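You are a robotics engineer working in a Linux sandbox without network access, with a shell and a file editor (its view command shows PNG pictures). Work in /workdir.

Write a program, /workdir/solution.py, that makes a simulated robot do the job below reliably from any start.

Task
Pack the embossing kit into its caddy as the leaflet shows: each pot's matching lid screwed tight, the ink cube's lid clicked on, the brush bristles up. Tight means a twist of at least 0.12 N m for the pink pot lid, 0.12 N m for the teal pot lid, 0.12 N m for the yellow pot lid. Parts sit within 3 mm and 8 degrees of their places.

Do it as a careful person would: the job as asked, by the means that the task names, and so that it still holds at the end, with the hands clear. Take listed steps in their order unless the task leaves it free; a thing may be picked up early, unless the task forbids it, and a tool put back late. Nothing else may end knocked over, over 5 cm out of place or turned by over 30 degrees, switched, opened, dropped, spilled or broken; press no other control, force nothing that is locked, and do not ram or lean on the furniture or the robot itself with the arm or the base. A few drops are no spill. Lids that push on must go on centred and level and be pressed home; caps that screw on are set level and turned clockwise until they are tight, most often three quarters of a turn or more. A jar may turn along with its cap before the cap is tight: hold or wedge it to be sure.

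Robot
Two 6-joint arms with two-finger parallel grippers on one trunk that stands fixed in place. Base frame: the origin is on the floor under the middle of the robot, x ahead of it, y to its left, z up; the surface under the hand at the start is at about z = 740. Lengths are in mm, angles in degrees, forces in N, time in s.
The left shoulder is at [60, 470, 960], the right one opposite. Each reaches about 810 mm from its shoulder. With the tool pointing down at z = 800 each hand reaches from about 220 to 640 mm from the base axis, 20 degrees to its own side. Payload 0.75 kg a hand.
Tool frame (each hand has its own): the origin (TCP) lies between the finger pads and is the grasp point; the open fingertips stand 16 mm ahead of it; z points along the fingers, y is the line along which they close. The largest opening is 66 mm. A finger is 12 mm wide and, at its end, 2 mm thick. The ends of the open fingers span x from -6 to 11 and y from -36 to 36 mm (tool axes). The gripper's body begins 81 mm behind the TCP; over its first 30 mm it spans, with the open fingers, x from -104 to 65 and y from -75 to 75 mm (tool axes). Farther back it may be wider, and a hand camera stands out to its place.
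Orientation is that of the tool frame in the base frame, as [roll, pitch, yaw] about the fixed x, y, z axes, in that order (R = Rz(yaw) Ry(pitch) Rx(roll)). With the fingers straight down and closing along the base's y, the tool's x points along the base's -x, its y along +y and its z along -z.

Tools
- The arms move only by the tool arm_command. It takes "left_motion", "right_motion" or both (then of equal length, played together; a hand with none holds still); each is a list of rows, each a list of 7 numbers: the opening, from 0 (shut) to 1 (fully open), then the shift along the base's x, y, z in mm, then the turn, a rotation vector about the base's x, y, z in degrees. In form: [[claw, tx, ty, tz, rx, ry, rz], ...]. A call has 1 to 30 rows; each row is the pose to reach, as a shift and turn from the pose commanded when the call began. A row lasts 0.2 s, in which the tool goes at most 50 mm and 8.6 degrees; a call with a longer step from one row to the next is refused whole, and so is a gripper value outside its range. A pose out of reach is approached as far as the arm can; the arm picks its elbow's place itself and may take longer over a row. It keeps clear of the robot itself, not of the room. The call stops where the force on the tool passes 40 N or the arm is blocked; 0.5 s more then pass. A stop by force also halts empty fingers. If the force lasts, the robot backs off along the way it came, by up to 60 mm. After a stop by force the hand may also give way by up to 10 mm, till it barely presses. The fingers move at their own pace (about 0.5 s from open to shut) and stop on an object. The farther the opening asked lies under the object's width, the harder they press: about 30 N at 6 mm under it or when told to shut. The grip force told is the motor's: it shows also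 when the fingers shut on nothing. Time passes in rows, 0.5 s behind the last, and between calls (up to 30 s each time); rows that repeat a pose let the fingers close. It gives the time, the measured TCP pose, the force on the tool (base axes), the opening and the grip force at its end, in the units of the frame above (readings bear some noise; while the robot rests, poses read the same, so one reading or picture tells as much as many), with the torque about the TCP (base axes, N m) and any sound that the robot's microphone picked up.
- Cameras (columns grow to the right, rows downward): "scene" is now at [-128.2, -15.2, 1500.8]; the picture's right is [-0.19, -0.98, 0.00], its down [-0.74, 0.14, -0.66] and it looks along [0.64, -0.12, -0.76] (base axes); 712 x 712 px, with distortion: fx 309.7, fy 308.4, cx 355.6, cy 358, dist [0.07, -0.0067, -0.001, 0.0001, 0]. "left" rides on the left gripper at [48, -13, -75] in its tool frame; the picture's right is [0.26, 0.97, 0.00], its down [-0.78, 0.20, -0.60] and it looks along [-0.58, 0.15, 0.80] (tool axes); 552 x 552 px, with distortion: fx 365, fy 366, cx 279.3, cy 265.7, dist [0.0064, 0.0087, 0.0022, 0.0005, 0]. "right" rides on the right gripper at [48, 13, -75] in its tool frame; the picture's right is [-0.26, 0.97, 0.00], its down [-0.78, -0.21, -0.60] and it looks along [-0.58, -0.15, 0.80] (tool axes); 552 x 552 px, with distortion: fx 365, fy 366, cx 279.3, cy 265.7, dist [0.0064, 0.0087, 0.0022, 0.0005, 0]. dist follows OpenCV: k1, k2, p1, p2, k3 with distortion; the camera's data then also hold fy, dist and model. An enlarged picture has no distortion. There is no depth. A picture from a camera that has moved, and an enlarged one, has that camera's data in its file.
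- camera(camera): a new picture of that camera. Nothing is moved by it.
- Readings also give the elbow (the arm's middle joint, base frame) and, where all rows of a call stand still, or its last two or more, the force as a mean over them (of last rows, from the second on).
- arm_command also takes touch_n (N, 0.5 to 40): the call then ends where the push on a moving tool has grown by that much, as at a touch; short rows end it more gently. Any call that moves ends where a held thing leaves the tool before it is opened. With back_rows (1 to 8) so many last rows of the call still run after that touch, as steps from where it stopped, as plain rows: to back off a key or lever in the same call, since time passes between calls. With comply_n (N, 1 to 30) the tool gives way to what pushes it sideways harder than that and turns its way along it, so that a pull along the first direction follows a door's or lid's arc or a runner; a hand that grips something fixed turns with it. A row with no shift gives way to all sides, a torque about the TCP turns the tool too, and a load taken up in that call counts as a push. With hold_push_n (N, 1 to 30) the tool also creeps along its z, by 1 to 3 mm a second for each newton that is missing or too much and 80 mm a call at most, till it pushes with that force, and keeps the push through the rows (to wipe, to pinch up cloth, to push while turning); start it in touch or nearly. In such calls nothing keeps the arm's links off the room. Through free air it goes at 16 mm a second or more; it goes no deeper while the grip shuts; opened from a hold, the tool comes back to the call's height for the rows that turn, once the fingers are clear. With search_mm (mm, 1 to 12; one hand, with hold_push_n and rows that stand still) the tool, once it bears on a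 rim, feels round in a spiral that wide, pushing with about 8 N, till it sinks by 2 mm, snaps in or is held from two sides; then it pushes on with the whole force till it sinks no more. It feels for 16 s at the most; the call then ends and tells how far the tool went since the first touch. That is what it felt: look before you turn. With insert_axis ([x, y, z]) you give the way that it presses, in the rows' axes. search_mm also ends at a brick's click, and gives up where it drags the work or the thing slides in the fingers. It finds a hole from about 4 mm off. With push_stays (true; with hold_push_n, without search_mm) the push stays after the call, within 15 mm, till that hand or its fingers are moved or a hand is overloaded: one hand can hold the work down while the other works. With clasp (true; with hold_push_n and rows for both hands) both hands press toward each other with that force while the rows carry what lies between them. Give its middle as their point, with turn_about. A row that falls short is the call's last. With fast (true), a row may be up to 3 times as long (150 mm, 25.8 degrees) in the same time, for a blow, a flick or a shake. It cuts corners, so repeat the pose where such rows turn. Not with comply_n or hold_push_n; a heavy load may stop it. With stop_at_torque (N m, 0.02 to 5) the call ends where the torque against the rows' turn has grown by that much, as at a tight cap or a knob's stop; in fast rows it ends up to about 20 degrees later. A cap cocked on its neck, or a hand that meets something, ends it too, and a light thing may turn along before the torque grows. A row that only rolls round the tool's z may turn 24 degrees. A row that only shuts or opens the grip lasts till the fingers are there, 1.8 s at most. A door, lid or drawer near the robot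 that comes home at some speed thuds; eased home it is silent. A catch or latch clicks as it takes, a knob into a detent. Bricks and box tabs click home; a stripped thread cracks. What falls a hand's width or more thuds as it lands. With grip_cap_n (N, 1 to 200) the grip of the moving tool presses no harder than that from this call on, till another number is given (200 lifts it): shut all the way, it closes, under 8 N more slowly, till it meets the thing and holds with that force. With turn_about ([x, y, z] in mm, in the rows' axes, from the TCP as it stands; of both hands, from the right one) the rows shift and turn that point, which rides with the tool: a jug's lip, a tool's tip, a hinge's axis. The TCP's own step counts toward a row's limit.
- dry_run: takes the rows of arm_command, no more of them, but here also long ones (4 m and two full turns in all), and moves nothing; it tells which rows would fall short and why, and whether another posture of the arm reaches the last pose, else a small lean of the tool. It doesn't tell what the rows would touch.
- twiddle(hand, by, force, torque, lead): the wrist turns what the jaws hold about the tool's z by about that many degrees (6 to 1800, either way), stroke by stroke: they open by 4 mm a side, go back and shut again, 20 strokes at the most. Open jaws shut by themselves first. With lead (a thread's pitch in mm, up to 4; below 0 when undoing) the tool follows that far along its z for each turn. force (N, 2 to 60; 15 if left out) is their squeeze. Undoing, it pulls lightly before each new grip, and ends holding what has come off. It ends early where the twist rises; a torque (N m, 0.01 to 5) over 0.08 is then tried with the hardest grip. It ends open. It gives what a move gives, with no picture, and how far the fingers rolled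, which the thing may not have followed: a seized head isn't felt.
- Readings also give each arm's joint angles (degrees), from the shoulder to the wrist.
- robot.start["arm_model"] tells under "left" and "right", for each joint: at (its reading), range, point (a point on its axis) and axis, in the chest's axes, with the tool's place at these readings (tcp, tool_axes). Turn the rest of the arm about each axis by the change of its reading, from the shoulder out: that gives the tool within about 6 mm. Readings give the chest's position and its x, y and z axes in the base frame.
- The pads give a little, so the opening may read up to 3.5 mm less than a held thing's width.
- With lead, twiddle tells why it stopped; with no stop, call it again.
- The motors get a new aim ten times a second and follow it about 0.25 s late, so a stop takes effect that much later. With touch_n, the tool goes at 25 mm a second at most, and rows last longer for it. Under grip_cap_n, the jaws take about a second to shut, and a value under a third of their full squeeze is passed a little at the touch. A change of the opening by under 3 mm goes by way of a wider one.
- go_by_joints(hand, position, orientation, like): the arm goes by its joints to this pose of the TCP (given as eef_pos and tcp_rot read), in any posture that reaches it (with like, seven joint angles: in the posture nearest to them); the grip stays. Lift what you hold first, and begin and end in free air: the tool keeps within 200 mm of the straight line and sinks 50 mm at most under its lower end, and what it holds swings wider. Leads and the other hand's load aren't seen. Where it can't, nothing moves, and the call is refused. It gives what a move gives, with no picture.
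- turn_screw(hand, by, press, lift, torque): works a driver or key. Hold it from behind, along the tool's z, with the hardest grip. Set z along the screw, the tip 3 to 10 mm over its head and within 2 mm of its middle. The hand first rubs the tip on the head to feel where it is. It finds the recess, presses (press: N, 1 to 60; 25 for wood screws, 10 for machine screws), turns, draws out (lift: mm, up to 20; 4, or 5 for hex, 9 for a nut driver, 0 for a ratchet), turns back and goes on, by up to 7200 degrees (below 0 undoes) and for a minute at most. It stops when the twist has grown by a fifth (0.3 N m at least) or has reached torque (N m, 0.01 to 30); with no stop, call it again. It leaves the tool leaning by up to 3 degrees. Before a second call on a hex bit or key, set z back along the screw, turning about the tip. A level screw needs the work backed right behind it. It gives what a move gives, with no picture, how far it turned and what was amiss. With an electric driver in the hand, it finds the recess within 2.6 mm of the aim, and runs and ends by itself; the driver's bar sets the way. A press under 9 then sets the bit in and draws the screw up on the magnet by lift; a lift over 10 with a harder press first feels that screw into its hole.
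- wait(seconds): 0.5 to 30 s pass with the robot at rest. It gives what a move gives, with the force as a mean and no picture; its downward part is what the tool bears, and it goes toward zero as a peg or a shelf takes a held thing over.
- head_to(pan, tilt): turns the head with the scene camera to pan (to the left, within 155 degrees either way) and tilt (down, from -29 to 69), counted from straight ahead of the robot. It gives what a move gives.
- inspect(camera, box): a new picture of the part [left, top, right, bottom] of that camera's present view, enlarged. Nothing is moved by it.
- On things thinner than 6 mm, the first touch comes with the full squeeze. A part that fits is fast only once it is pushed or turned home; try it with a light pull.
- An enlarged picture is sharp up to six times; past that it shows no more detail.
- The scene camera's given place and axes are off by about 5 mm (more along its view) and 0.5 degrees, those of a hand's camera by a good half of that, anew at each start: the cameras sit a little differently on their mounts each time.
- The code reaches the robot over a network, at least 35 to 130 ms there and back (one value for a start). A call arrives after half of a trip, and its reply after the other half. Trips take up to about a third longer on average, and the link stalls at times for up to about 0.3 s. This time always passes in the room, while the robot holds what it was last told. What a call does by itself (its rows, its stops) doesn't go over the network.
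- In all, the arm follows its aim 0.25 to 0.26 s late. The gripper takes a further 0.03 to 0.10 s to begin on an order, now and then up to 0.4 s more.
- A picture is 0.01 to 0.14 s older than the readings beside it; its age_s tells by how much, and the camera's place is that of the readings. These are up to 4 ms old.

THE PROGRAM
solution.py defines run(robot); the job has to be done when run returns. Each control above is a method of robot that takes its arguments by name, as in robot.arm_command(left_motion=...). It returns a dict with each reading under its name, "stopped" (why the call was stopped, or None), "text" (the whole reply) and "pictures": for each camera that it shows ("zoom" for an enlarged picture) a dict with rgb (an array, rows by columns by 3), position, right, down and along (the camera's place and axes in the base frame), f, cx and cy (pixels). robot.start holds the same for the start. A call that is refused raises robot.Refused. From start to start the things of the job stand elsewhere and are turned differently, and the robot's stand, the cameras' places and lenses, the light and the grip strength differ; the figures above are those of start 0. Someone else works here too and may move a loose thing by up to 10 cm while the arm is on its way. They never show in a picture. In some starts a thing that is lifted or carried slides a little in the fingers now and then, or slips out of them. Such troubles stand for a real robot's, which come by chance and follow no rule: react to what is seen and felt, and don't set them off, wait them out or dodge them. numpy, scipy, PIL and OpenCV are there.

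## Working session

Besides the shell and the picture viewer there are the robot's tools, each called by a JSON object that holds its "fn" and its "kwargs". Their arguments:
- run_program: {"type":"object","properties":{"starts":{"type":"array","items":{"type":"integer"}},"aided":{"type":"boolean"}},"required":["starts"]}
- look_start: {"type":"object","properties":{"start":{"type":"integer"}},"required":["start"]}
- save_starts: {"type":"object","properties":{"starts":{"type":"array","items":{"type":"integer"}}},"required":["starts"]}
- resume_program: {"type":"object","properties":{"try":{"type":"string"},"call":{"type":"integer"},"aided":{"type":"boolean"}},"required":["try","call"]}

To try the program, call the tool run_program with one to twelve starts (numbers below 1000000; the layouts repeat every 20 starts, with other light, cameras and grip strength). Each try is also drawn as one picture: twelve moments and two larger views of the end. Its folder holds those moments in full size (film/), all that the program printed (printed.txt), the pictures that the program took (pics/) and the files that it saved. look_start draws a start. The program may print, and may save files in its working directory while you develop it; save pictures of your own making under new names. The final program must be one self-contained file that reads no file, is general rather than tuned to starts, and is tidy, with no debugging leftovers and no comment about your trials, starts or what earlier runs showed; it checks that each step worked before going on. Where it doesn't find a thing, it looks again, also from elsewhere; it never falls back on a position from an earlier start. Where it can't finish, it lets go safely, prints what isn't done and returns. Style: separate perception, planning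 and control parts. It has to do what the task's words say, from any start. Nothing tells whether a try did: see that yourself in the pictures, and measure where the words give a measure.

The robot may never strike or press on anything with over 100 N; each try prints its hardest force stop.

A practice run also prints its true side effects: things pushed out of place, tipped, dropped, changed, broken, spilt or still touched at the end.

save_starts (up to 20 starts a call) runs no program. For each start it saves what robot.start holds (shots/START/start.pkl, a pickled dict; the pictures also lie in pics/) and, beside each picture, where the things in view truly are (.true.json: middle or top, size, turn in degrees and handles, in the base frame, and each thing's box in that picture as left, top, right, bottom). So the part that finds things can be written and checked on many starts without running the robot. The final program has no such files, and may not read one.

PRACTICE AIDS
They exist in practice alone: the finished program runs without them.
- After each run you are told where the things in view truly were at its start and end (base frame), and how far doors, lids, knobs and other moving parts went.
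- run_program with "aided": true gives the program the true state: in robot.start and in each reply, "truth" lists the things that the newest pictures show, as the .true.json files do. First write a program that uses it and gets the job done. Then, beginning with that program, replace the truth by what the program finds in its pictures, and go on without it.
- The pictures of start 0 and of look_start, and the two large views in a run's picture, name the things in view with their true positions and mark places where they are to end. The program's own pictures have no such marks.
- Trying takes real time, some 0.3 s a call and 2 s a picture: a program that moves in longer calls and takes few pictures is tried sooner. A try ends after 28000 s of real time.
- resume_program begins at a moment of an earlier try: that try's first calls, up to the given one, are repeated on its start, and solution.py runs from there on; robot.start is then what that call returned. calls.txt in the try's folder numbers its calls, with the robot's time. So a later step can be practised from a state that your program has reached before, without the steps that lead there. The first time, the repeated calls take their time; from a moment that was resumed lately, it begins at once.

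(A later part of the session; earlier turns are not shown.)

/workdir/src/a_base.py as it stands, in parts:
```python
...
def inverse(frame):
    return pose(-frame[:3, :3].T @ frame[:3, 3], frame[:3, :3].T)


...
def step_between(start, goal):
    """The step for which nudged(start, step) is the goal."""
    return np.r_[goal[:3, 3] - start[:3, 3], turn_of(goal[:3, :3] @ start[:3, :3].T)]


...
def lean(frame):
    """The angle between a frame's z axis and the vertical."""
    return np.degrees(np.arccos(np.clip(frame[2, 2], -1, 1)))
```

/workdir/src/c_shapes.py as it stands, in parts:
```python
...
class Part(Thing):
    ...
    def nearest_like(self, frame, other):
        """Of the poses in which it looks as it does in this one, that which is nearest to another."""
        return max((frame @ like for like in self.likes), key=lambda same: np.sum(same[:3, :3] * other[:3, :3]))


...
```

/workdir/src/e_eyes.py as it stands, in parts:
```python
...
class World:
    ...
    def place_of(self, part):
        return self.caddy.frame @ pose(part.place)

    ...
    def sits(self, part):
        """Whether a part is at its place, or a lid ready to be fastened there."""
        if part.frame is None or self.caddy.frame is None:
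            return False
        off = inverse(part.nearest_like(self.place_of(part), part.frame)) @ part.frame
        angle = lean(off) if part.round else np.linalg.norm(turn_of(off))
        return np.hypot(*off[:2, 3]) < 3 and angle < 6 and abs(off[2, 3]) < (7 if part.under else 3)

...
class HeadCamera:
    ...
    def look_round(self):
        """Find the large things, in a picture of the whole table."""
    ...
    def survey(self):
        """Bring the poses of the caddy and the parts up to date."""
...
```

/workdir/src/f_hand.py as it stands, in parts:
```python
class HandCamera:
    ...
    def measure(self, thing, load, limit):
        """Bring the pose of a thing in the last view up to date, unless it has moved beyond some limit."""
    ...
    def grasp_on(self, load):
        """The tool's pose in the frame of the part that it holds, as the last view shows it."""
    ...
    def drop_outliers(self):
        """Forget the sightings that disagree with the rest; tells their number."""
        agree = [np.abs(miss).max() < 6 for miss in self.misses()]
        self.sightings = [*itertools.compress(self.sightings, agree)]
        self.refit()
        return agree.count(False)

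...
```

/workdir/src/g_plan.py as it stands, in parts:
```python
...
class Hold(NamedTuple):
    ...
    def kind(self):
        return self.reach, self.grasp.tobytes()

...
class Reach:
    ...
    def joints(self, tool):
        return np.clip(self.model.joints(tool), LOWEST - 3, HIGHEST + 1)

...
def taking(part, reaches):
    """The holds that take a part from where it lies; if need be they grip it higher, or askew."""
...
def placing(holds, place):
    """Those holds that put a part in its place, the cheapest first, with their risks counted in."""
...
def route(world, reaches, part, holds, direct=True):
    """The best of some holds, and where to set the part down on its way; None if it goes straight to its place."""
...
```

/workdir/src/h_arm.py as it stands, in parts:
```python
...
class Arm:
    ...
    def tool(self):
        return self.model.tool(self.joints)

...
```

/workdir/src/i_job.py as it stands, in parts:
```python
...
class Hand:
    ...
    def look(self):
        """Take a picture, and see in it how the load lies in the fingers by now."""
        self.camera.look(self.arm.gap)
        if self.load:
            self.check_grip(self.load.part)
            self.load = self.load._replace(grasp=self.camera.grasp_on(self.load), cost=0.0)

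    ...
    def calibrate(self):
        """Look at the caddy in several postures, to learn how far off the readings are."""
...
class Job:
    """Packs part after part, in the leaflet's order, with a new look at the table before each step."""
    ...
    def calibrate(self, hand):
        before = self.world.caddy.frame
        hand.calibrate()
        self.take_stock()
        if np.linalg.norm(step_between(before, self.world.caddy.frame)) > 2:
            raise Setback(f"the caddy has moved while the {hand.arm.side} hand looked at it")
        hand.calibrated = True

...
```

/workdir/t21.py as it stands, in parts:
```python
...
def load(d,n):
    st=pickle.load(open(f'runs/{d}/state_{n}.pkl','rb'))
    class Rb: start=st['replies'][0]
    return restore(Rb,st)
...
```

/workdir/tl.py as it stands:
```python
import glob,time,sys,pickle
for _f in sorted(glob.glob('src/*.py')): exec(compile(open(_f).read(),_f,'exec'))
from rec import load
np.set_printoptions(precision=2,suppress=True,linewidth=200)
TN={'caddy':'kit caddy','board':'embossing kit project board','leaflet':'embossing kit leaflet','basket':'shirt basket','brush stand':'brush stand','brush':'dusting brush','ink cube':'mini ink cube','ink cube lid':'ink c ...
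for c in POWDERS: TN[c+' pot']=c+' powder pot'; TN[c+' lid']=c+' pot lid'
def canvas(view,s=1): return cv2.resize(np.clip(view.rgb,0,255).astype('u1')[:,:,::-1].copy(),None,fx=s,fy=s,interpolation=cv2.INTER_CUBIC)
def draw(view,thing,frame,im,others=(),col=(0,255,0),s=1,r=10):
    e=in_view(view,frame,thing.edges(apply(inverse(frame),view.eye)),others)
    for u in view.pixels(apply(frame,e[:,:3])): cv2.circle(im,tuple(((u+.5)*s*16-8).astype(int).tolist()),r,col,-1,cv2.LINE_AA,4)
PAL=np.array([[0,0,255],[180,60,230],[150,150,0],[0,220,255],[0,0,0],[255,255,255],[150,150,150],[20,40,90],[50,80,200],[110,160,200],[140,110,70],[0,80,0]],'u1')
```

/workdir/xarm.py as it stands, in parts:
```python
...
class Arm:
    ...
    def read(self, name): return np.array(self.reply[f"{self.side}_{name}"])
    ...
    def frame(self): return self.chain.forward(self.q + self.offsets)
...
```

View /workdir/runs/062_start140/film.png

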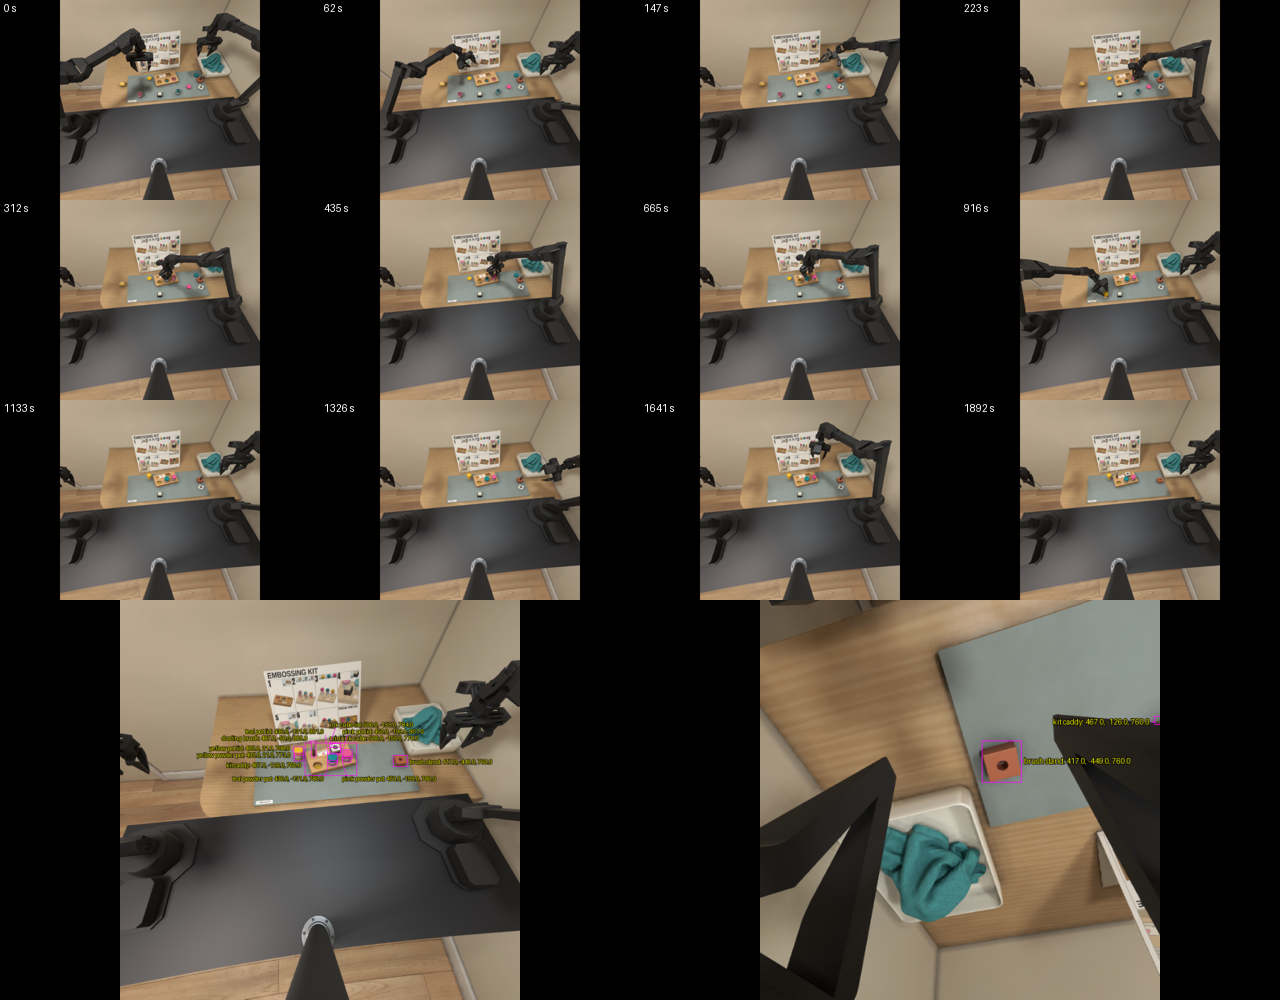

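```bash
cd /workdir; ls runs/062_start140 ; ls runs/062_start140/pics | wc -l; ls runs/062_start140/pics | grep png | tr '\n' ' ' | cut -c1-3500; echo; head -c 1500 runs/062_start140/calls.txt; cat replay.py; cat mont.py
```

```text
calls.txt
film
film.png
pics
printed.txt
solution.py
424
000_left.png 000_right.png 000_scene.png 009_zoom.png 010_zoom.png 011_zoom.png 012_zoom.png 013_zoom.png 014_zoom.png 015_zoom.png 019_left.png 023_left.png 028_left.png 030_left.png 036_left.png 040_left.png 044_zoom.png 045_zoom.png 046_zoom.png 049_right.png 053_right.png 059_right.png 061_right.png 065_right.png 068_right.png 070_zoom.png 071_zoom.png 072_zoom.png 076_right.png 085_right.png 087_right.png 090_right.png 110_zoom.png 111_zoom.png 112_zoom.png 115_right.png 129_right.png 131_right.png 133_right.png 135_right.png 151_zoom.png 152_zoom.png 153_zoom.png 154_right.png 156_right.png 158_right.png 178_zoom.png 179_zoom.png 180_zoom.png 182_left.png 192_left.png 195_left.png 198_left.png 216_zoom.png 217_zoom.png 218_zoom.png 220_right.png 235_right.png 237_right.png 239_right.png 259_zoom.png 260_zoom.png 261_zoom.png 265_right.png 284_right.png 303_right.png 307_zoom.png 308_zoom.png 309_zoom.png 311_right.png 326_right.png 340_right.png 356_right.png 358_zoom.png 359_zoom.png 360_zoom.png 362_right.png 374_right.png 376_right.png 378_right.png 398_zoom.png 399_zoom.png 400_zoom.png 403_right.png 421_right.png 439_right.png 442_zoom.png 443_zoom.png 444_zoom.png 446_right.png 462_right.png 478_right.png 494_right.png 496_zoom.png 497_zoom.png 498_zoom.png 501_left.png 511_left.png 514_left.png 516_left.png 528_zoom.png 529_zoom.png 530_zoom.png 531_left.png 533_left.png 535_zoom.png 536_zoom.png 537_zoom.png 538_left.png 540_left.png 542_zoom.png 543_zoom.png 544_zoom.png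 545_left.png 547_left.png 562_zoom.png 563_zoom.png 564_zoom.png 565_left.png 567_left.png 593_zoom.png 594_zoom.png 595_zoom.png 597_right.png 602_left.png 605_zoom.png 606_zoom.png 607_zoom.png 609_right.png 612_left.png 615_zoom.png 616_zoom.png 617_zoom.png 620_right.png 622_right.png 627_left.png 632_right.png 636_left.png 639_zoom.png 640_zoom.png 641_zoom.png 644_right.png 647_right.png 652_left.png 656_right.png 659_left.png 662_zoom.png 663_zoom.png 664_zoom.png 667_right.png 669_right.png 674_left.png 679_right.png 682_left.png 684_zoom.png 685_zoom.png 686_zoom.png 689_right.png 691_right.png 697_left.png 701_right.png 704_left.png 706_zoom.png 707_zoom.png 708_zoom.png 711_right.png 716_left.png 718_zoom.png 719_zoom.png 720_zoom.png 723_right.png 728_left.png 731_zoom.png 732_zoom.png 733_zoom.png 736_right.png 741_left.png 743_zoom.png 744_zoom.png 745_zoom.png 748_right.png 753_left.png 756_zoom.png 757_zoom.png 758_zoom.png 762_right.png 766_left.png 768_left.png 771_zoom.png 772_zoom.png 773_zoom.png 775_right.png 787_right.png 790_right.png 792_right.png 807_zoom.png 808_zoom.png 809_zoom.png 811_right.png 826_right.png 829_right.png 831_right.png 848_zoom.png 849_zoom.png 850_zoom.png 852_right.png 866_right.png 868_right.png 870_right.png 888_zoom.png 889_zoom.png 890_zoom.png 

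1 1.0 s go_by_joints
2 1.8 s go_by_joints
3 7.8 s arm_command
4 8.6 s go_by_joints
5 9.4 s go_by_joints
6 13.0 s arm_command
7 13.1 s inspect
8 14.9 s inspect
9 15.1 s inspect
10 15.2 s inspect
11 16.6 s inspect
12 16.7 s inspect
13 16.8 s inspect
14 39.4 s arm_command
15 40.6 s arm_command
16 40.7 s camera
17 47.7 s arm_command
18 49.1 s arm_command
19 49.2 s camera
20 56.1 s arm_command
21 62.0 s arm_command
22 62.0 s camera
23 66.8 s arm_command
24 66.9 s camera
25 73.9 s arm_command
26 80.7 s arm_command
27 82.9 s arm_command
28 83.0 s camera
29 90.0 s arm_command
30 94.6 s arm_command
31 94.7 s camera
32 102.0 s arm_command
33 104.2 s arm_command
34 104.4 s inspect
35 104.5 s inspect
36 104.7 s inspect
37 115.9 s arm_command
38 116.0 s camera
39 122.9 s arm_command
40 127.3 s arm_command
41 127.4 s camera
42 134.4 s arm_command
43 141.0 s arm_command
44 147.2 s arm_command
45 147.3 s camera
46 153.7 s arm_command
47 153.8 s camera
48 160.9 s arm_command
49 164.6 s arm_command
50 164.7 s camera
51 169.7 s arm_command
52 169.8 s camera
53 177.1 s arm_command
54 177.1 s inspect
55 177.3 s inspect
56 177.4 s inspect
57 190.3 s arm_command
58 192.3 s arm_command
59 192.4 s camera
60 194.6 s arm_command
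61 195.6 s arm_command
62 196.8 s arm_command
63 198.0 s arm_command
64 199.2 s arm_command
65 200.8 s arm_command
66 202.6 s arm_command
67 202.7 s camera
68 208.6 s arm_command
69 208.7 s camera
70 211.4 s arm_command
71 211.5 s camera
72 213.2 s arm_command
73 214.2 s arm_co"""offline replay of a recorded try up to a call; then G.job is the program's state"""
exec(open('tl.py').read())
exec(compile(open('dev.py').read(),'dev.py','exec'))
class Done(BaseException): pass
class Replay:
    class Refused(Exception): pass
    def __init__(s,calls,first,last): s.calls=calls; s.n=first; s.last=last; s.start=next(c[2] for c in calls[first::-1] if 'left_tcp_rot' in c[2])
    def __getattr__(s,name):
        def call(**kw):
            s.n+=1
            if s.n>s.last or s.n>=len(s.calls): raise Done()
            n,k,r=s.calls[s.n]
            while n!=name and n=='arm_command': s.n+=1; G.rec.n+=1; n,k,r=s.calls[s.n]
            if n!=name:
                if name=='arm_command': s.n-=1; G.rec.n-=1; return next(c[2] for c in s.calls[s.n::-1] if c[0] in('arm_command','start'))
                print('DIVERGED at',s.n,n,name); raise Done()
            if 'refused' in r: raise s.Refused(r['refused'])
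            return r
        return call
_inst=False
def replay(d,last,first=None,out=None):
    """run from the last saved state at or before first (default: before last) up to call last"""
    global _inst
    if not _inst: instrument(); _inst=True
    calls=load(d); G.save=False; G.LOG=out or open('/dev/null','w'); G.depth=0
    ns=sorted(int(f.split('_')[-1][:-4]) for f in glob.glob(f'runs/{d}/state_*.pkl'))
    first=max(n for n in ns if n<=(last-1 if first is None else first))
    rec=Rec(Replay(calls,first,last)); rec.n=first
    for c in calls[:first+1]:
        for t in c[2].get('truth',[]): rec.truth[t['name']]=t
    G.job=restore(rec,pickle.load(open(f'runs/{d}/state_{first}.pkl','rb'))) if first else Job(rec)
    try: G.job.run()
    except Done: pass
    return G.job
import sys,cv2,numpy as np
# usage: mont.py out cols size files...
out,cols,size=sys.argv[1],int(sys.argv[2]),int(sys.argv[3])
ims=[]
for f in sys.argv[4:]:
    im=cv2.imread(f)
    s=size/max(im.shape[:2]); im=cv2.resize(im,None,fx=s,fy=s,interpolation=cv2.INTER_AREA if s<1 else cv2.INTER_CUBIC)
    c=np.zeros((size,size,3),np.uint8); c[:im.shape[0],:im.shape[1]]=im[:size,:size]
    cv2.putText(c,f.split('/')[-1][:-4],(3,14),0,0.5,(0,0,255),1)
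    ims.append(c)
while len(ims)%cols: ims.append(ims[0]*0)
cv2.imwrite(out,np.vstack([np.hstack(ims[i:i+cols]) for i in range(0,len(ims),cols)]))
```

```bash
cd /workdir && cat tl.py; cat t7.py; cat rec.py; cat runs/062_start140/pics/009_zoom.json; cat runs/062_start140/pics/000_scene.json; cat runs/062_start140/pics/019_left.json; ls t*.py; ls shots | tr '\n' ' '; nproc
```

```text
import glob,time,sys,pickle
for _f in sorted(glob.glob('src/*.py')): exec(compile(open(_f).read(),_f,'exec'))
from rec import load
np.set_printoptions(precision=2,suppress=True,linewidth=200)
TN={'caddy':'kit caddy','board':'embossing kit project board','leaflet':'embossing kit leaflet','basket':'shirt basket','brush stand':'brush stand','brush':'dusting brush','ink cube':'mini ink cube','ink cube lid':'ink cube lid'}
for c in POWDERS: TN[c+' pot']=c+' powder pot'; TN[c+' lid']=c+' pot lid'
def canvas(view,s=1): return cv2.resize(np.clip(view.rgb,0,255).astype('u1')[:,:,::-1].copy(),None,fx=s,fy=s,interpolation=cv2.INTER_CUBIC)
def draw(view,thing,frame,im,others=(),col=(0,255,0),s=1,r=10):
    e=in_view(view,frame,thing.edges(apply(inverse(frame),view.eye)),others)
    for u in view.pixels(apply(frame,e[:,:3])): cv2.circle(im,tuple(((u+.5)*s*16-8).astype(int).tolist()),r,col,-1,cv2.LINE_AA,4)
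PAL=np.array([[0,0,255],[180,60,230],[150,150,0],[0,220,255],[0,0,0],[255,255,255],[150,150,150],[20,40,90],[50,80,200],[110,160,200],[140,110,70],[0,80,0]],'u1')
"""t7.py [-v thing] try[:N,N]... : redo recorded surveys (from state_N) with the present code; prints wrong ones; crops -> v/o.png"""
import os; os.environ['OMP_NUM_THREADS']='1'
exec(open('replay.py').read()); cv2.setNumThreads(1)
from multiprocessing import Pool
G.LOG=open('/dev/null','w'); G.save=False
A=sys.argv[1:]; V=None
if A[0]=='-v': V=A[1]; A=A[2:]
C={}; Q={}; _bf=best_fit; _s=World.settle
def best_fit(w,v,th,*a,**k):
    f=_bf(w,v,th,*a,**k); Q[th.name]=f; return f
def st(self,th,f):
    raw=f.frame; f=_s(self,th,f)
    if th.name==V: print('   ',raw[:3,3],f'lean {lean(raw):.1f}',err(th,f.frame),f'sup {f.support:.2f} like {f.likeness:.2f} shown {f.shown:.2f} doubt {f.doubt:.2f} credit {f.credit:.2f} merit {f.merit:.2f}')
    return f
World.settle=st
def one(a):
    d,n=a
    if d not in C: C.clear(); C[d]=load(d)
    R=C[d]; state=pickle.load(open(f'runs/{d}/state_{n}.pkl','rb')); Q.clear()
    if any(h[-1] for h in state['hands']): return None
    k=next((i for i in range(n+1,min(n+15,len(R))) if R[i][0]=='inspect'),None)
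    if k is None: return None
    rec=Rec(Replay(R,k-1,k+2)); rec.n=k-1
    for _,_,r in R[:k]:
        for t in r.get('truth',[]): rec.truth[t['name']]=t
    job=G.job=restore(rec,state); w=job.world; v=job.head.look_closely(); job.head.look_closely=lambda:v; t0=time.time(); out=[]
    try: job.head.survey()
    except Setback as e: out.append(str(e))
    for p in w.parts:
        f=Q.get(p.name); c=in_caddy(p); ts=c is not None and np.linalg.norm((c-p.place)/[1,1,2])<3.5
        if p.frame is None or c is not None and np.linalg.norm(apply(inverse(w.caddy.frame),p.frame[:3,3])-c)>(2.8 if ts else 7) or ts!=w.sits(p) or f and f.quality<.6:
            out.append(f'{p.name} {"sits" if w.sits(p) else "NOT SITTING" if ts else ""} {err(p)} '+(f'sup {f.support:.2f} like {f.likeness:.2f} shown {f.shown:.2f} q {f.quality:.2f}' if f else ''))
    u=v.pixels(w.caddy.frame[:3,3]+Z*20).astype(int); l,t=np.maximum(u-150,0)
    c=View(dict(rgb=v.rgb[t:t+300,l:l+300],f=v.focal[0],cx=v.centre[0]-l,cy=v.centre[1]-t),v.frame); im=canvas(c,2)
    for p in w.besides(w.platform,w.board): draw(c,p,p.frame,im,w.besides(p,w.board),s=2)
    cv2.putText(im,f'{d[:3]} {n}',(5,25),0,.8,(255,255,255),2)
    return (f'{d} {n} {time.time()-t0:.0f}s: '+'\n      '.join(out) if out else ''),cv2.resize(im,(600,600))
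if __name__=='__main__':
    todo=[]
    for a in A:
        d,_,c=a.partition(':'); N=sorted(int(f.split('_')[-1][:-4]) for f in glob.glob(f'runs/{d}/state_*.pkl'))
        todo+=[(d,n) for n in N if n>0 and (not c or str(n) in c.split(',') or '-' in c and int(c.split('-')[0])<=n<=int(c.split('-')[1]))]
    with Pool(1 if V else 2) as p: res=[r for r in p.map(one,todo,4) if r]
    ims=[im for s,im in res if s or len(res)<5][:6]
    for s,_ in res:
        if s: print(s)
    print(len(res),'surveys'); n=min(len(ims),2 if len(ims)<5 else 3)
    while n and len(ims)%n: ims.append(ims[0]*0)
    if n: cv2.imwrite('v/o.png',np.vstack([np.hstack(ims[i:i+n]) for i in range(0,len(ims),n)]))
import pickle,cv2,numpy as np,glob
class Pic(dict):
    def __getitem__(s,k):
        v=dict.__getitem__(s,k)
        if k=='rgb' and isinstance(v,str): return cv2.imread(v)[:,:,::-1]
        return v
def load(d):
    out=[]; f=open(f'runs/{d}/rec.pkl','rb')
    files=sorted(glob.glob(f'runs/{d}/pics/*.png'),key=lambda p:int(p.split('/')[-1].split('_')[0]))
    while True:
        try: n,kw,r=pickle.load(f)
        except Exception: return out
        for k,p in r['pictures'].items():
            if p['rgb'] is None:
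                fn=next((x for x in files if x.endswith(f'_{k}.png')),None)
                if fn: files.remove(fn)
                r['pictures'][k]=Pic(p,rgb=fn)
            else: p['rgb']=cv2.imdecode(p['rgb'],1)[:,:,::-1]
        out.append((n,kw,r))
{"position": [-141.5, -7.3, 1484.1], "right": [-0.1117, -0.9937, 0.0], "down": [-0.8776, 0.0986, -0.4691], "along": [0.4661, -0.0524, -0.8832], "f": 444.8, "cx": 347.4, "cy": 439.0, "age_s": 0.125}{"position": [-141.4, -7.3, 1484.1], "right": [-0.1117, -0.9937, 0.0], "down": [-0.8776, 0.0986, -0.4691], "along": [0.4661, -0.0524, -0.8832], "f": 342.2, "cx": 355.6, "cy": 358.0, "fy": 340.7, "dist": [0.07, -0.0067, -0.001, 0.0001, 0], "model": "radial", "age_s": 0.104}{"position": [365.8, 36.6, 958.8], "right": [0.8659, 0.5002, -0.0003], "down": [0.258, -0.446, 0.857], "along": [0.4287, -0.7421, -0.5153], "f": 365.0, "cx": 279.3, "cy": 265.7, "fy": 366.0, "dist": [0.0064, 0.0087, 0.0022, 0.0005, 0], "model": "radial", "age_s": 0.124}t1.py
t10.py
t11.py
t12.py
t13.py
t14.py
t15.py
t16.py
t17.py
t18.py
t19.py
t2.py
t20.py
t21.py
t22.py
t23.py
t24.py
t25.py
t3.py
t4.py
t5.py
t6.py
t7.py
t8.py
t9.py
tl.py
tr.py
0 1 10 11 12 13 14 15 16 17 18 19 2 3 4 5 6 7 8 9 2
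```

```bash
cd /workdir && P=runs/062_start140/pics; python mont.py v/m.png 3 600 $P/013_zoom.png $P/014_zoom.png $P/015_zoom.png $P/216_zoom.png $P/217_zoom.png $P/218_zoom.png
```

```text
(no output)
```

View /workdir/v/m.png

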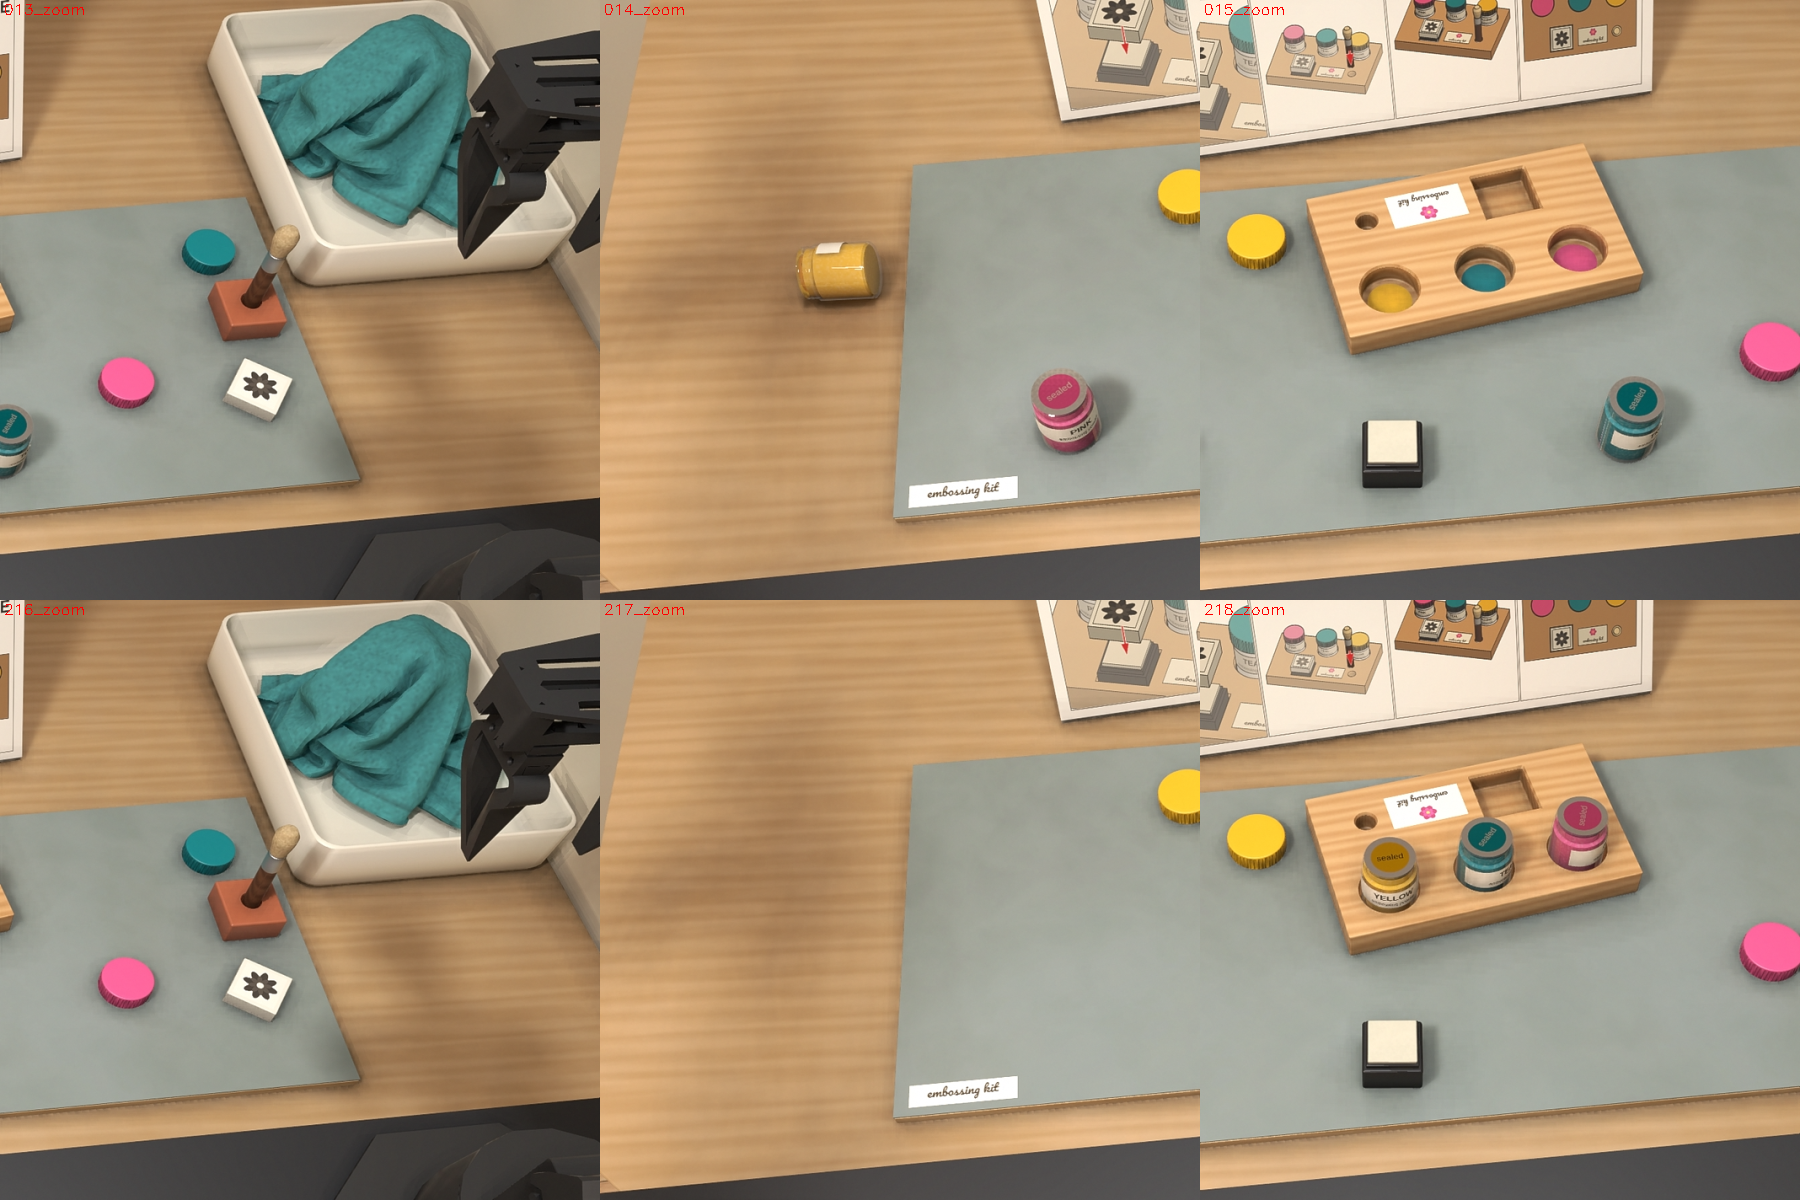

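```bash
cd /workdir && P=runs/062_start140/pics; python mont.py v/m.png 4 450 $P/501_left.png $P/511_left.png $P/514_left.png $P/516_left.png $P/530_zoom.png $P/531_left.png $P/533_left.png $P/540_left.png $P/545_left.png $P/547_left.png $P/567_left.png $P/595_zoom.png; sed -n 455,530p runs/062_start140/calls.txt | tr '\n' ';'
```

```text
455 853.4 s arm_command;456 854.4 s arm_command;457 854.5 s camera;458 856.7 s arm_command;459 857.7 s arm_command;460 858.7 s arm_command;461 859.9 s arm_command;462 861.1 s arm_command;463 862.3 s arm_command;464 863.4 s arm_command;465 865.0 s arm_command;466 866.8 s arm_command;467 866.9 s camera;468 870.3 s arm_command;469 870.4 s camera;470 873.1 s arm_command;471 873.2 s camera;472 874.4 s arm_command;473 875.4 s arm_command;474 876.4 s arm_command;475 877.6 s arm_command;476 878.8 s arm_command;477 883.5 s arm_command;478 884.7 s arm_command;479 885.9 s arm_command;480 887.0 s arm_command;481 888.8 s arm_command;482 892.2 s arm_command;483 892.3 s inspect;484 892.5 s inspect;485 892.6 s inspect;486 892.9 s camera;487 896.2 s arm_command;488 896.3 s camera;489 899.6 s arm_command;490 899.7 s inspect;491 899.8 s inspect;492 899.9 s inspect;493 900.2 s camera;494 903.5 s arm_command;495 903.6 s camera;496 907.1 s arm_command;497 907.2 s inspect;498 907.3 s inspect;499 907.4 s inspect;500 907.8 s camera;501 914.6 s arm_command;502 914.7 s camera;503 916.3 s arm_command;504 917.7 s arm_command;505 918.7 s arm_command;506 919.8 s arm_command;507 920.7 s arm_command;508 921.8 s arm_command;509 922.8 s arm_command;510 923.8 s arm_command;511 924.8 s arm_command;512 929.6 s arm_command;513 930.6 s arm_command;514 931.6 s arm_command;515 936.0 s arm_command;516 936.1 s inspect;517 936.2 s inspect;518 936.3 s inspect;519 936.7 s camera;520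 943.3 s arm_command;521 943.4 s camera;522 945.1 s arm_command;523 946.5 s arm_command;524 947.5 s arm_command;525 948.5 s arm_command;526 949.5 s arm_command;527 950.5 s arm_command;528 951.5 s arm_command;529 952.5 s arm_command;530 957.4 s arm_command;
```

View /workdir/v/m.png

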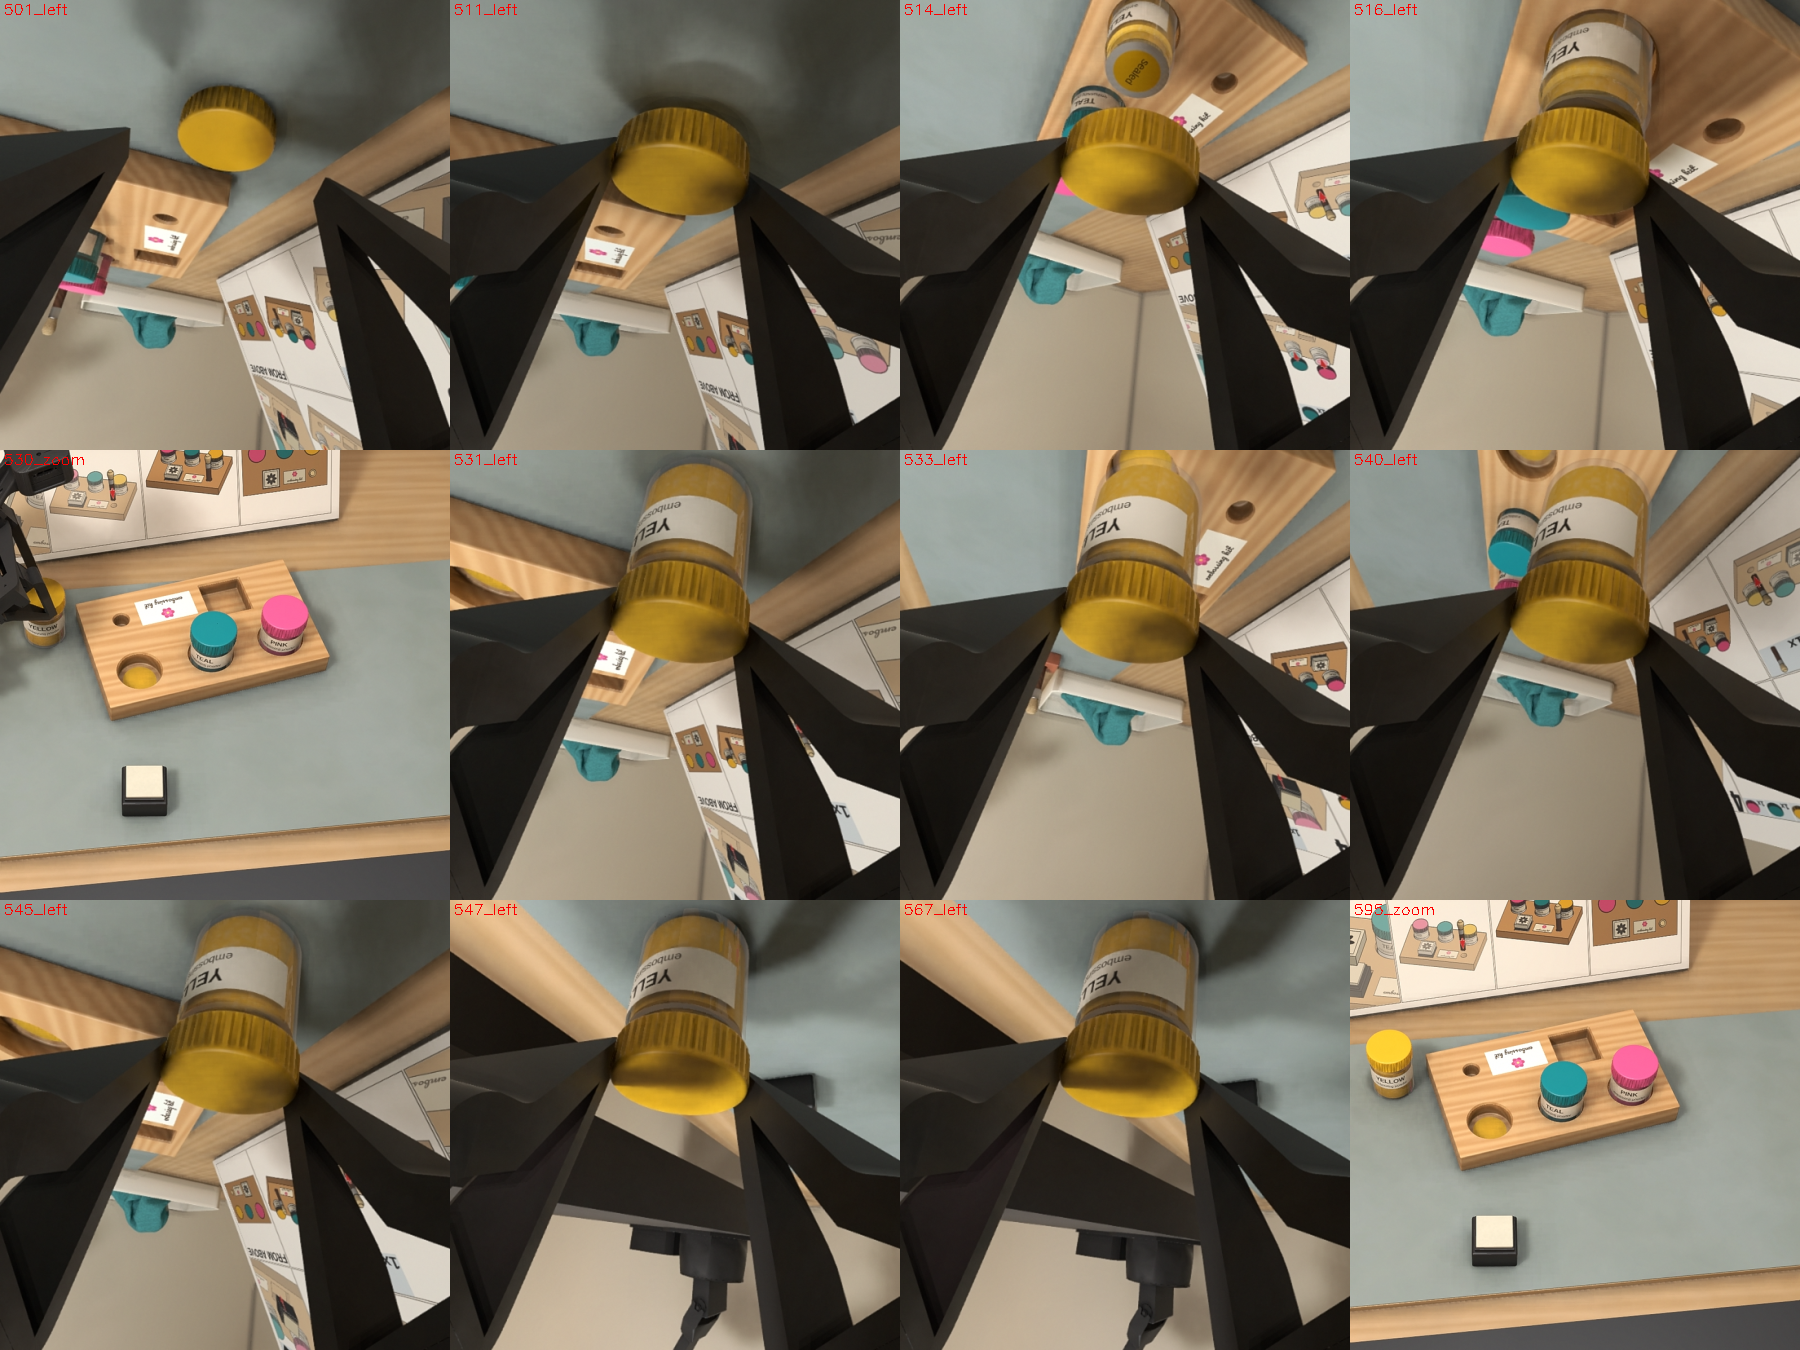

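```bash
cd /workdir && cat > fr.py <<'EOF'
"""offline perception replay from the pictures of a final (log-less) run"""
import os; os.environ['OMP_NUM_THREADS']='1'
exec(open('tl.py').read())
import json
class Pics:
    class Refused(Exception): pass
    def __init__(s,d):
        s.d=d; s.files=sorted(glob.glob(f'runs/{d}/pics/*.png'),key=lambda p:int(p.split('/')[-1].split('_')[0]))
        s.num=[int(p.split('/')[-1].split('_')[0]) for p in s.files]; s.kind=[p.split('_')[-1][:-4] for p in s.files]
        st=pickle.load(open(f'shots/{int(d.split("start")[1])%20}/start.pkl','rb')); s.start=st
        st['pictures']['scene']=s.pic(s.files[s.kind.index('scene')]); s.i=3
    def pic(s,f): return dict(json.load(open(f[:-4]+'.json')),rgb=cv2.imread(f)[:,:,::-1])
    def seek(s,n): s.i=s.num.index(n)
    def nxt(s,k):
        assert s.kind[s.i]==k,(s.files[s.i],k); s.i+=1; return {'pictures':{k:s.pic(s.files[s.i-1])}}
    def inspect(s,**k): return s.nxt('zoom')
    def camera(s,camera): return s.nxt(camera)
    def surveys(s): return [s.num[i] for i in range(len(s.num)-2) if s.kind[i:i+3]==['zoom']*3 and s.kind[i-1]!='zoom'][1:]
def begin(d,cal=True):
    r=Pics(d); job=Job(r); job.head.look_round(); job.head.survey()
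    for h in job.hands:
        while r.kind[r.i]==h.arm.side:
            h.camera.look(66.1)
            if cal: h.camera.calibrate()
        if cal: h.camera.drop_outliers()
        job.head.survey()
    return r,job
def desc(w,p):
    if p.frame is None: return f'{p.name}: None'
    off=inverse(p.nearest_like(w.place_of(p),p.frame))@p.frame
    return f'{p.name}: {"sits" if w.sits(p) else "    "} at {p.frame[:3,3].round(1)} off {off[:3,3].round(1)} lean {lean(p.frame):.1f}'
EOF
cat > /tmp/a.py <<'EOF'
exec(open('fr.py').read())
r,job=begin('062_start140'); w=job.world; h=job.hands[0]; print(h.arm.model.errors.round(1))
for n in (216,358,496): r.seek(n); job.head.survey()
for p in w.parts: print(desc(w,p))
print(w.caddy.frame[:3,3])
lid,pot=w.lids[2],w.pots[2]
T=taking(lid,job.hand_of)
sh=lambda v:f'{v.reach.model.side} {np.degrees(np.arctan2(v.grasp[2,0],-v.grasp[2,2])):.0f} {v.cost:.1f}'
print([sh(v) for v in T]); print([sh(v) for v in placing(T,w.place_of(lid))])
hold,rest=route(w,job.hand_of,lid,T); print(sh(hold),rest)
r.seek(501); h.camera.look(66); h.camera.measure(lid,None,8); print(desc(w,lid))
r.seek(511); h.camera.look(41.5); g=hold.grasp
for n in (511,514,516):
    r.seek(n); h.camera.look(41.5); g2=h.camera.grasp_on(hold); print(n,'change',step_between(inverse(hold.grasp),inverse(g2)).round(1),'q',h.camera.joints.round(0)); hold=hold._replace(grasp=g2)
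    f=h.camera.tool@inverse(g2); print('  lid',f[:3,3].round(1),lean(f).round(1))
    if n>511: h.camera.measure(pot,hold,8); print('  ',desc(w,pot))
EOF
python /tmp/a.py
```

```text
[ 0.1  0.4 -0.4 -0.4 -0.4  3.  -8.1 -0.7  0.8  0.6  1.  -1.   0.1 -0.   0. ]
pink pot: sits at [ 445.  -208.1  780.2] off [ 0.3 -0.5  0.3] lean 0.1
teal pot: sits at [ 433.3 -138.8  780.1] off [ 0.5 -0.5  0.2] lean 0.7
yellow pot: sits at [421.4 -71.2 780. ] off [-0.8  0.   0.1] lean 0.5
pink lid: sits at [ 444.4 -208.6  800.5] off [-0.1  0.1 -0.4] lean 2.7
teal lid: sits at [ 432.7 -140.1  800.4] off [-0.6  0.2 -0.6] lean 0.1
yellow lid:      at [489.8  20.1 755. ] off [ 59.6  96.6 -45.9] lean 0.0
ink cube:      at [293.7 -58.3 763.2] off [-187.8  139.1   -7. ] lean 0.0
ink cube lid:      at [ 333.1 -436.5  755. ] off [-211.7 -240.4  -29. ] lean 0.0
brush:      at [ 410.9 -449.6  802.5] off [ -36.2 -395.1   -2.9] lean 0.5
[ 463.45 -134.3   759.93]
['left -20 0.5', 'left 20 0.9', 'left -30 0.9', 'left 30 1.1', 'right -30 1.5', 'left -40 1.5', 'left 40 1.6', 'right -40 1.6', 'right 30 1.7', 'right -20 2.1', 'left -50 2.3', 'left 10 2.5', 'right 20 2.9', 'left -10 3.3', 'right 40 3.4', 'right -50 4.2']
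['left -30 1.5', 'left 30 1.9', 'right -30 2.2', 'right 30 2.3', 'right -20 2.4', 'left -40 2.5', 'right -40 2.7', 'left 40 2.7', 'left -20 3.2', 'right 20 3.2', 'left 20 4.0', 'right 40 4.3', 'left -50 7.9', 'right -50 9.8']
left -30 1.5 None
yellow lid:      at [488.9  20.3 755. ] off [ 58.7  96.7 -45.9] lean 0.0
511 change [ 0.7  0.1 -0.8  0.3 -1.  -0.1] q [-40.  52.  65. -27.  42.  51.]
  lid [487.3  22.4 772.9] 1.3
514 change [-0.1  0.1  0.5 -0.2  0.4  0.1] q [-54.  39.  66.  -7.  49.  13.]
  lid [405.9 -40.1 892.9] 1.3
   yellow pot: sits at [421.5 -71.  780. ] off [-0.   0.   0.1] lean 0.0
516 change [ 0.3  0.1  0.   0.  -1.1 -0. ] q [-54.  52.  57. -10.  44.  17.]
  lid [420.2 -71.7 817.9] 1.1
   yellow pot: sits at [420.4 -69.8 780. ] off [-0.  0.  0.] lean 0.0
```

```bash
cd /workdir && ls runs/062_start147/pics | grep png | sort -n | tail -110 | tr '\n' ' '
```

```text
836_right.png 838_right.png 840_zoom.png 841_zoom.png 842_zoom.png 844_right.png 846_right.png 849_left.png 852_right.png 855_left.png 858_right.png 860_right.png 864_left.png 867_right.png 870_left.png 873_right.png 875_right.png 877_zoom.png 878_zoom.png 879_zoom.png 881_right.png 883_right.png 886_left.png 889_right.png 892_left.png 896_right.png 898_right.png 901_left.png 904_right.png 907_left.png 910_right.png 912_right.png 914_zoom.png 915_zoom.png 916_zoom.png 918_right.png 920_right.png 923_left.png 926_right.png 930_left.png 933_right.png 935_right.png 938_left.png 941_right.png 944_left.png 947_right.png 949_right.png 951_zoom.png 952_zoom.png 953_zoom.png 955_right.png 957_right.png 960_left.png 964_right.png 967_left.png 970_right.png 972_right.png 975_left.png 978_right.png 981_left.png 984_right.png 986_right.png 988_zoom.png 989_zoom.png 990_zoom.png 992_right.png 994_right.png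 997_left.png 1001_right.png 1004_left.png 1007_right.png 1009_right.png 1012_left.png 1015_right.png 1018_left.png 1021_right.png 1023_right.png 1025_zoom.png 1026_zoom.png 1027_zoom.png 1029_right.png 1031_right.png 1034_left.png 1038_right.png 1041_left.png 1044_right.png 1046_right.png 1049_left.png 1052_right.png 1055_left.png 1058_right.png 1060_right.png 1062_zoom.png 1063_zoom.png 1064_zoom.png 1066_right.png 1068_right.png 1071_left.png 1074_right.png 1077_left.png 1081_right.png 1083_right.png 1086_left.png 1089_right.png 1092_left.png 1095_right.png 1097_right.png 1099_zoom.png 1100_zoom.png 1101_zoom.png 
```

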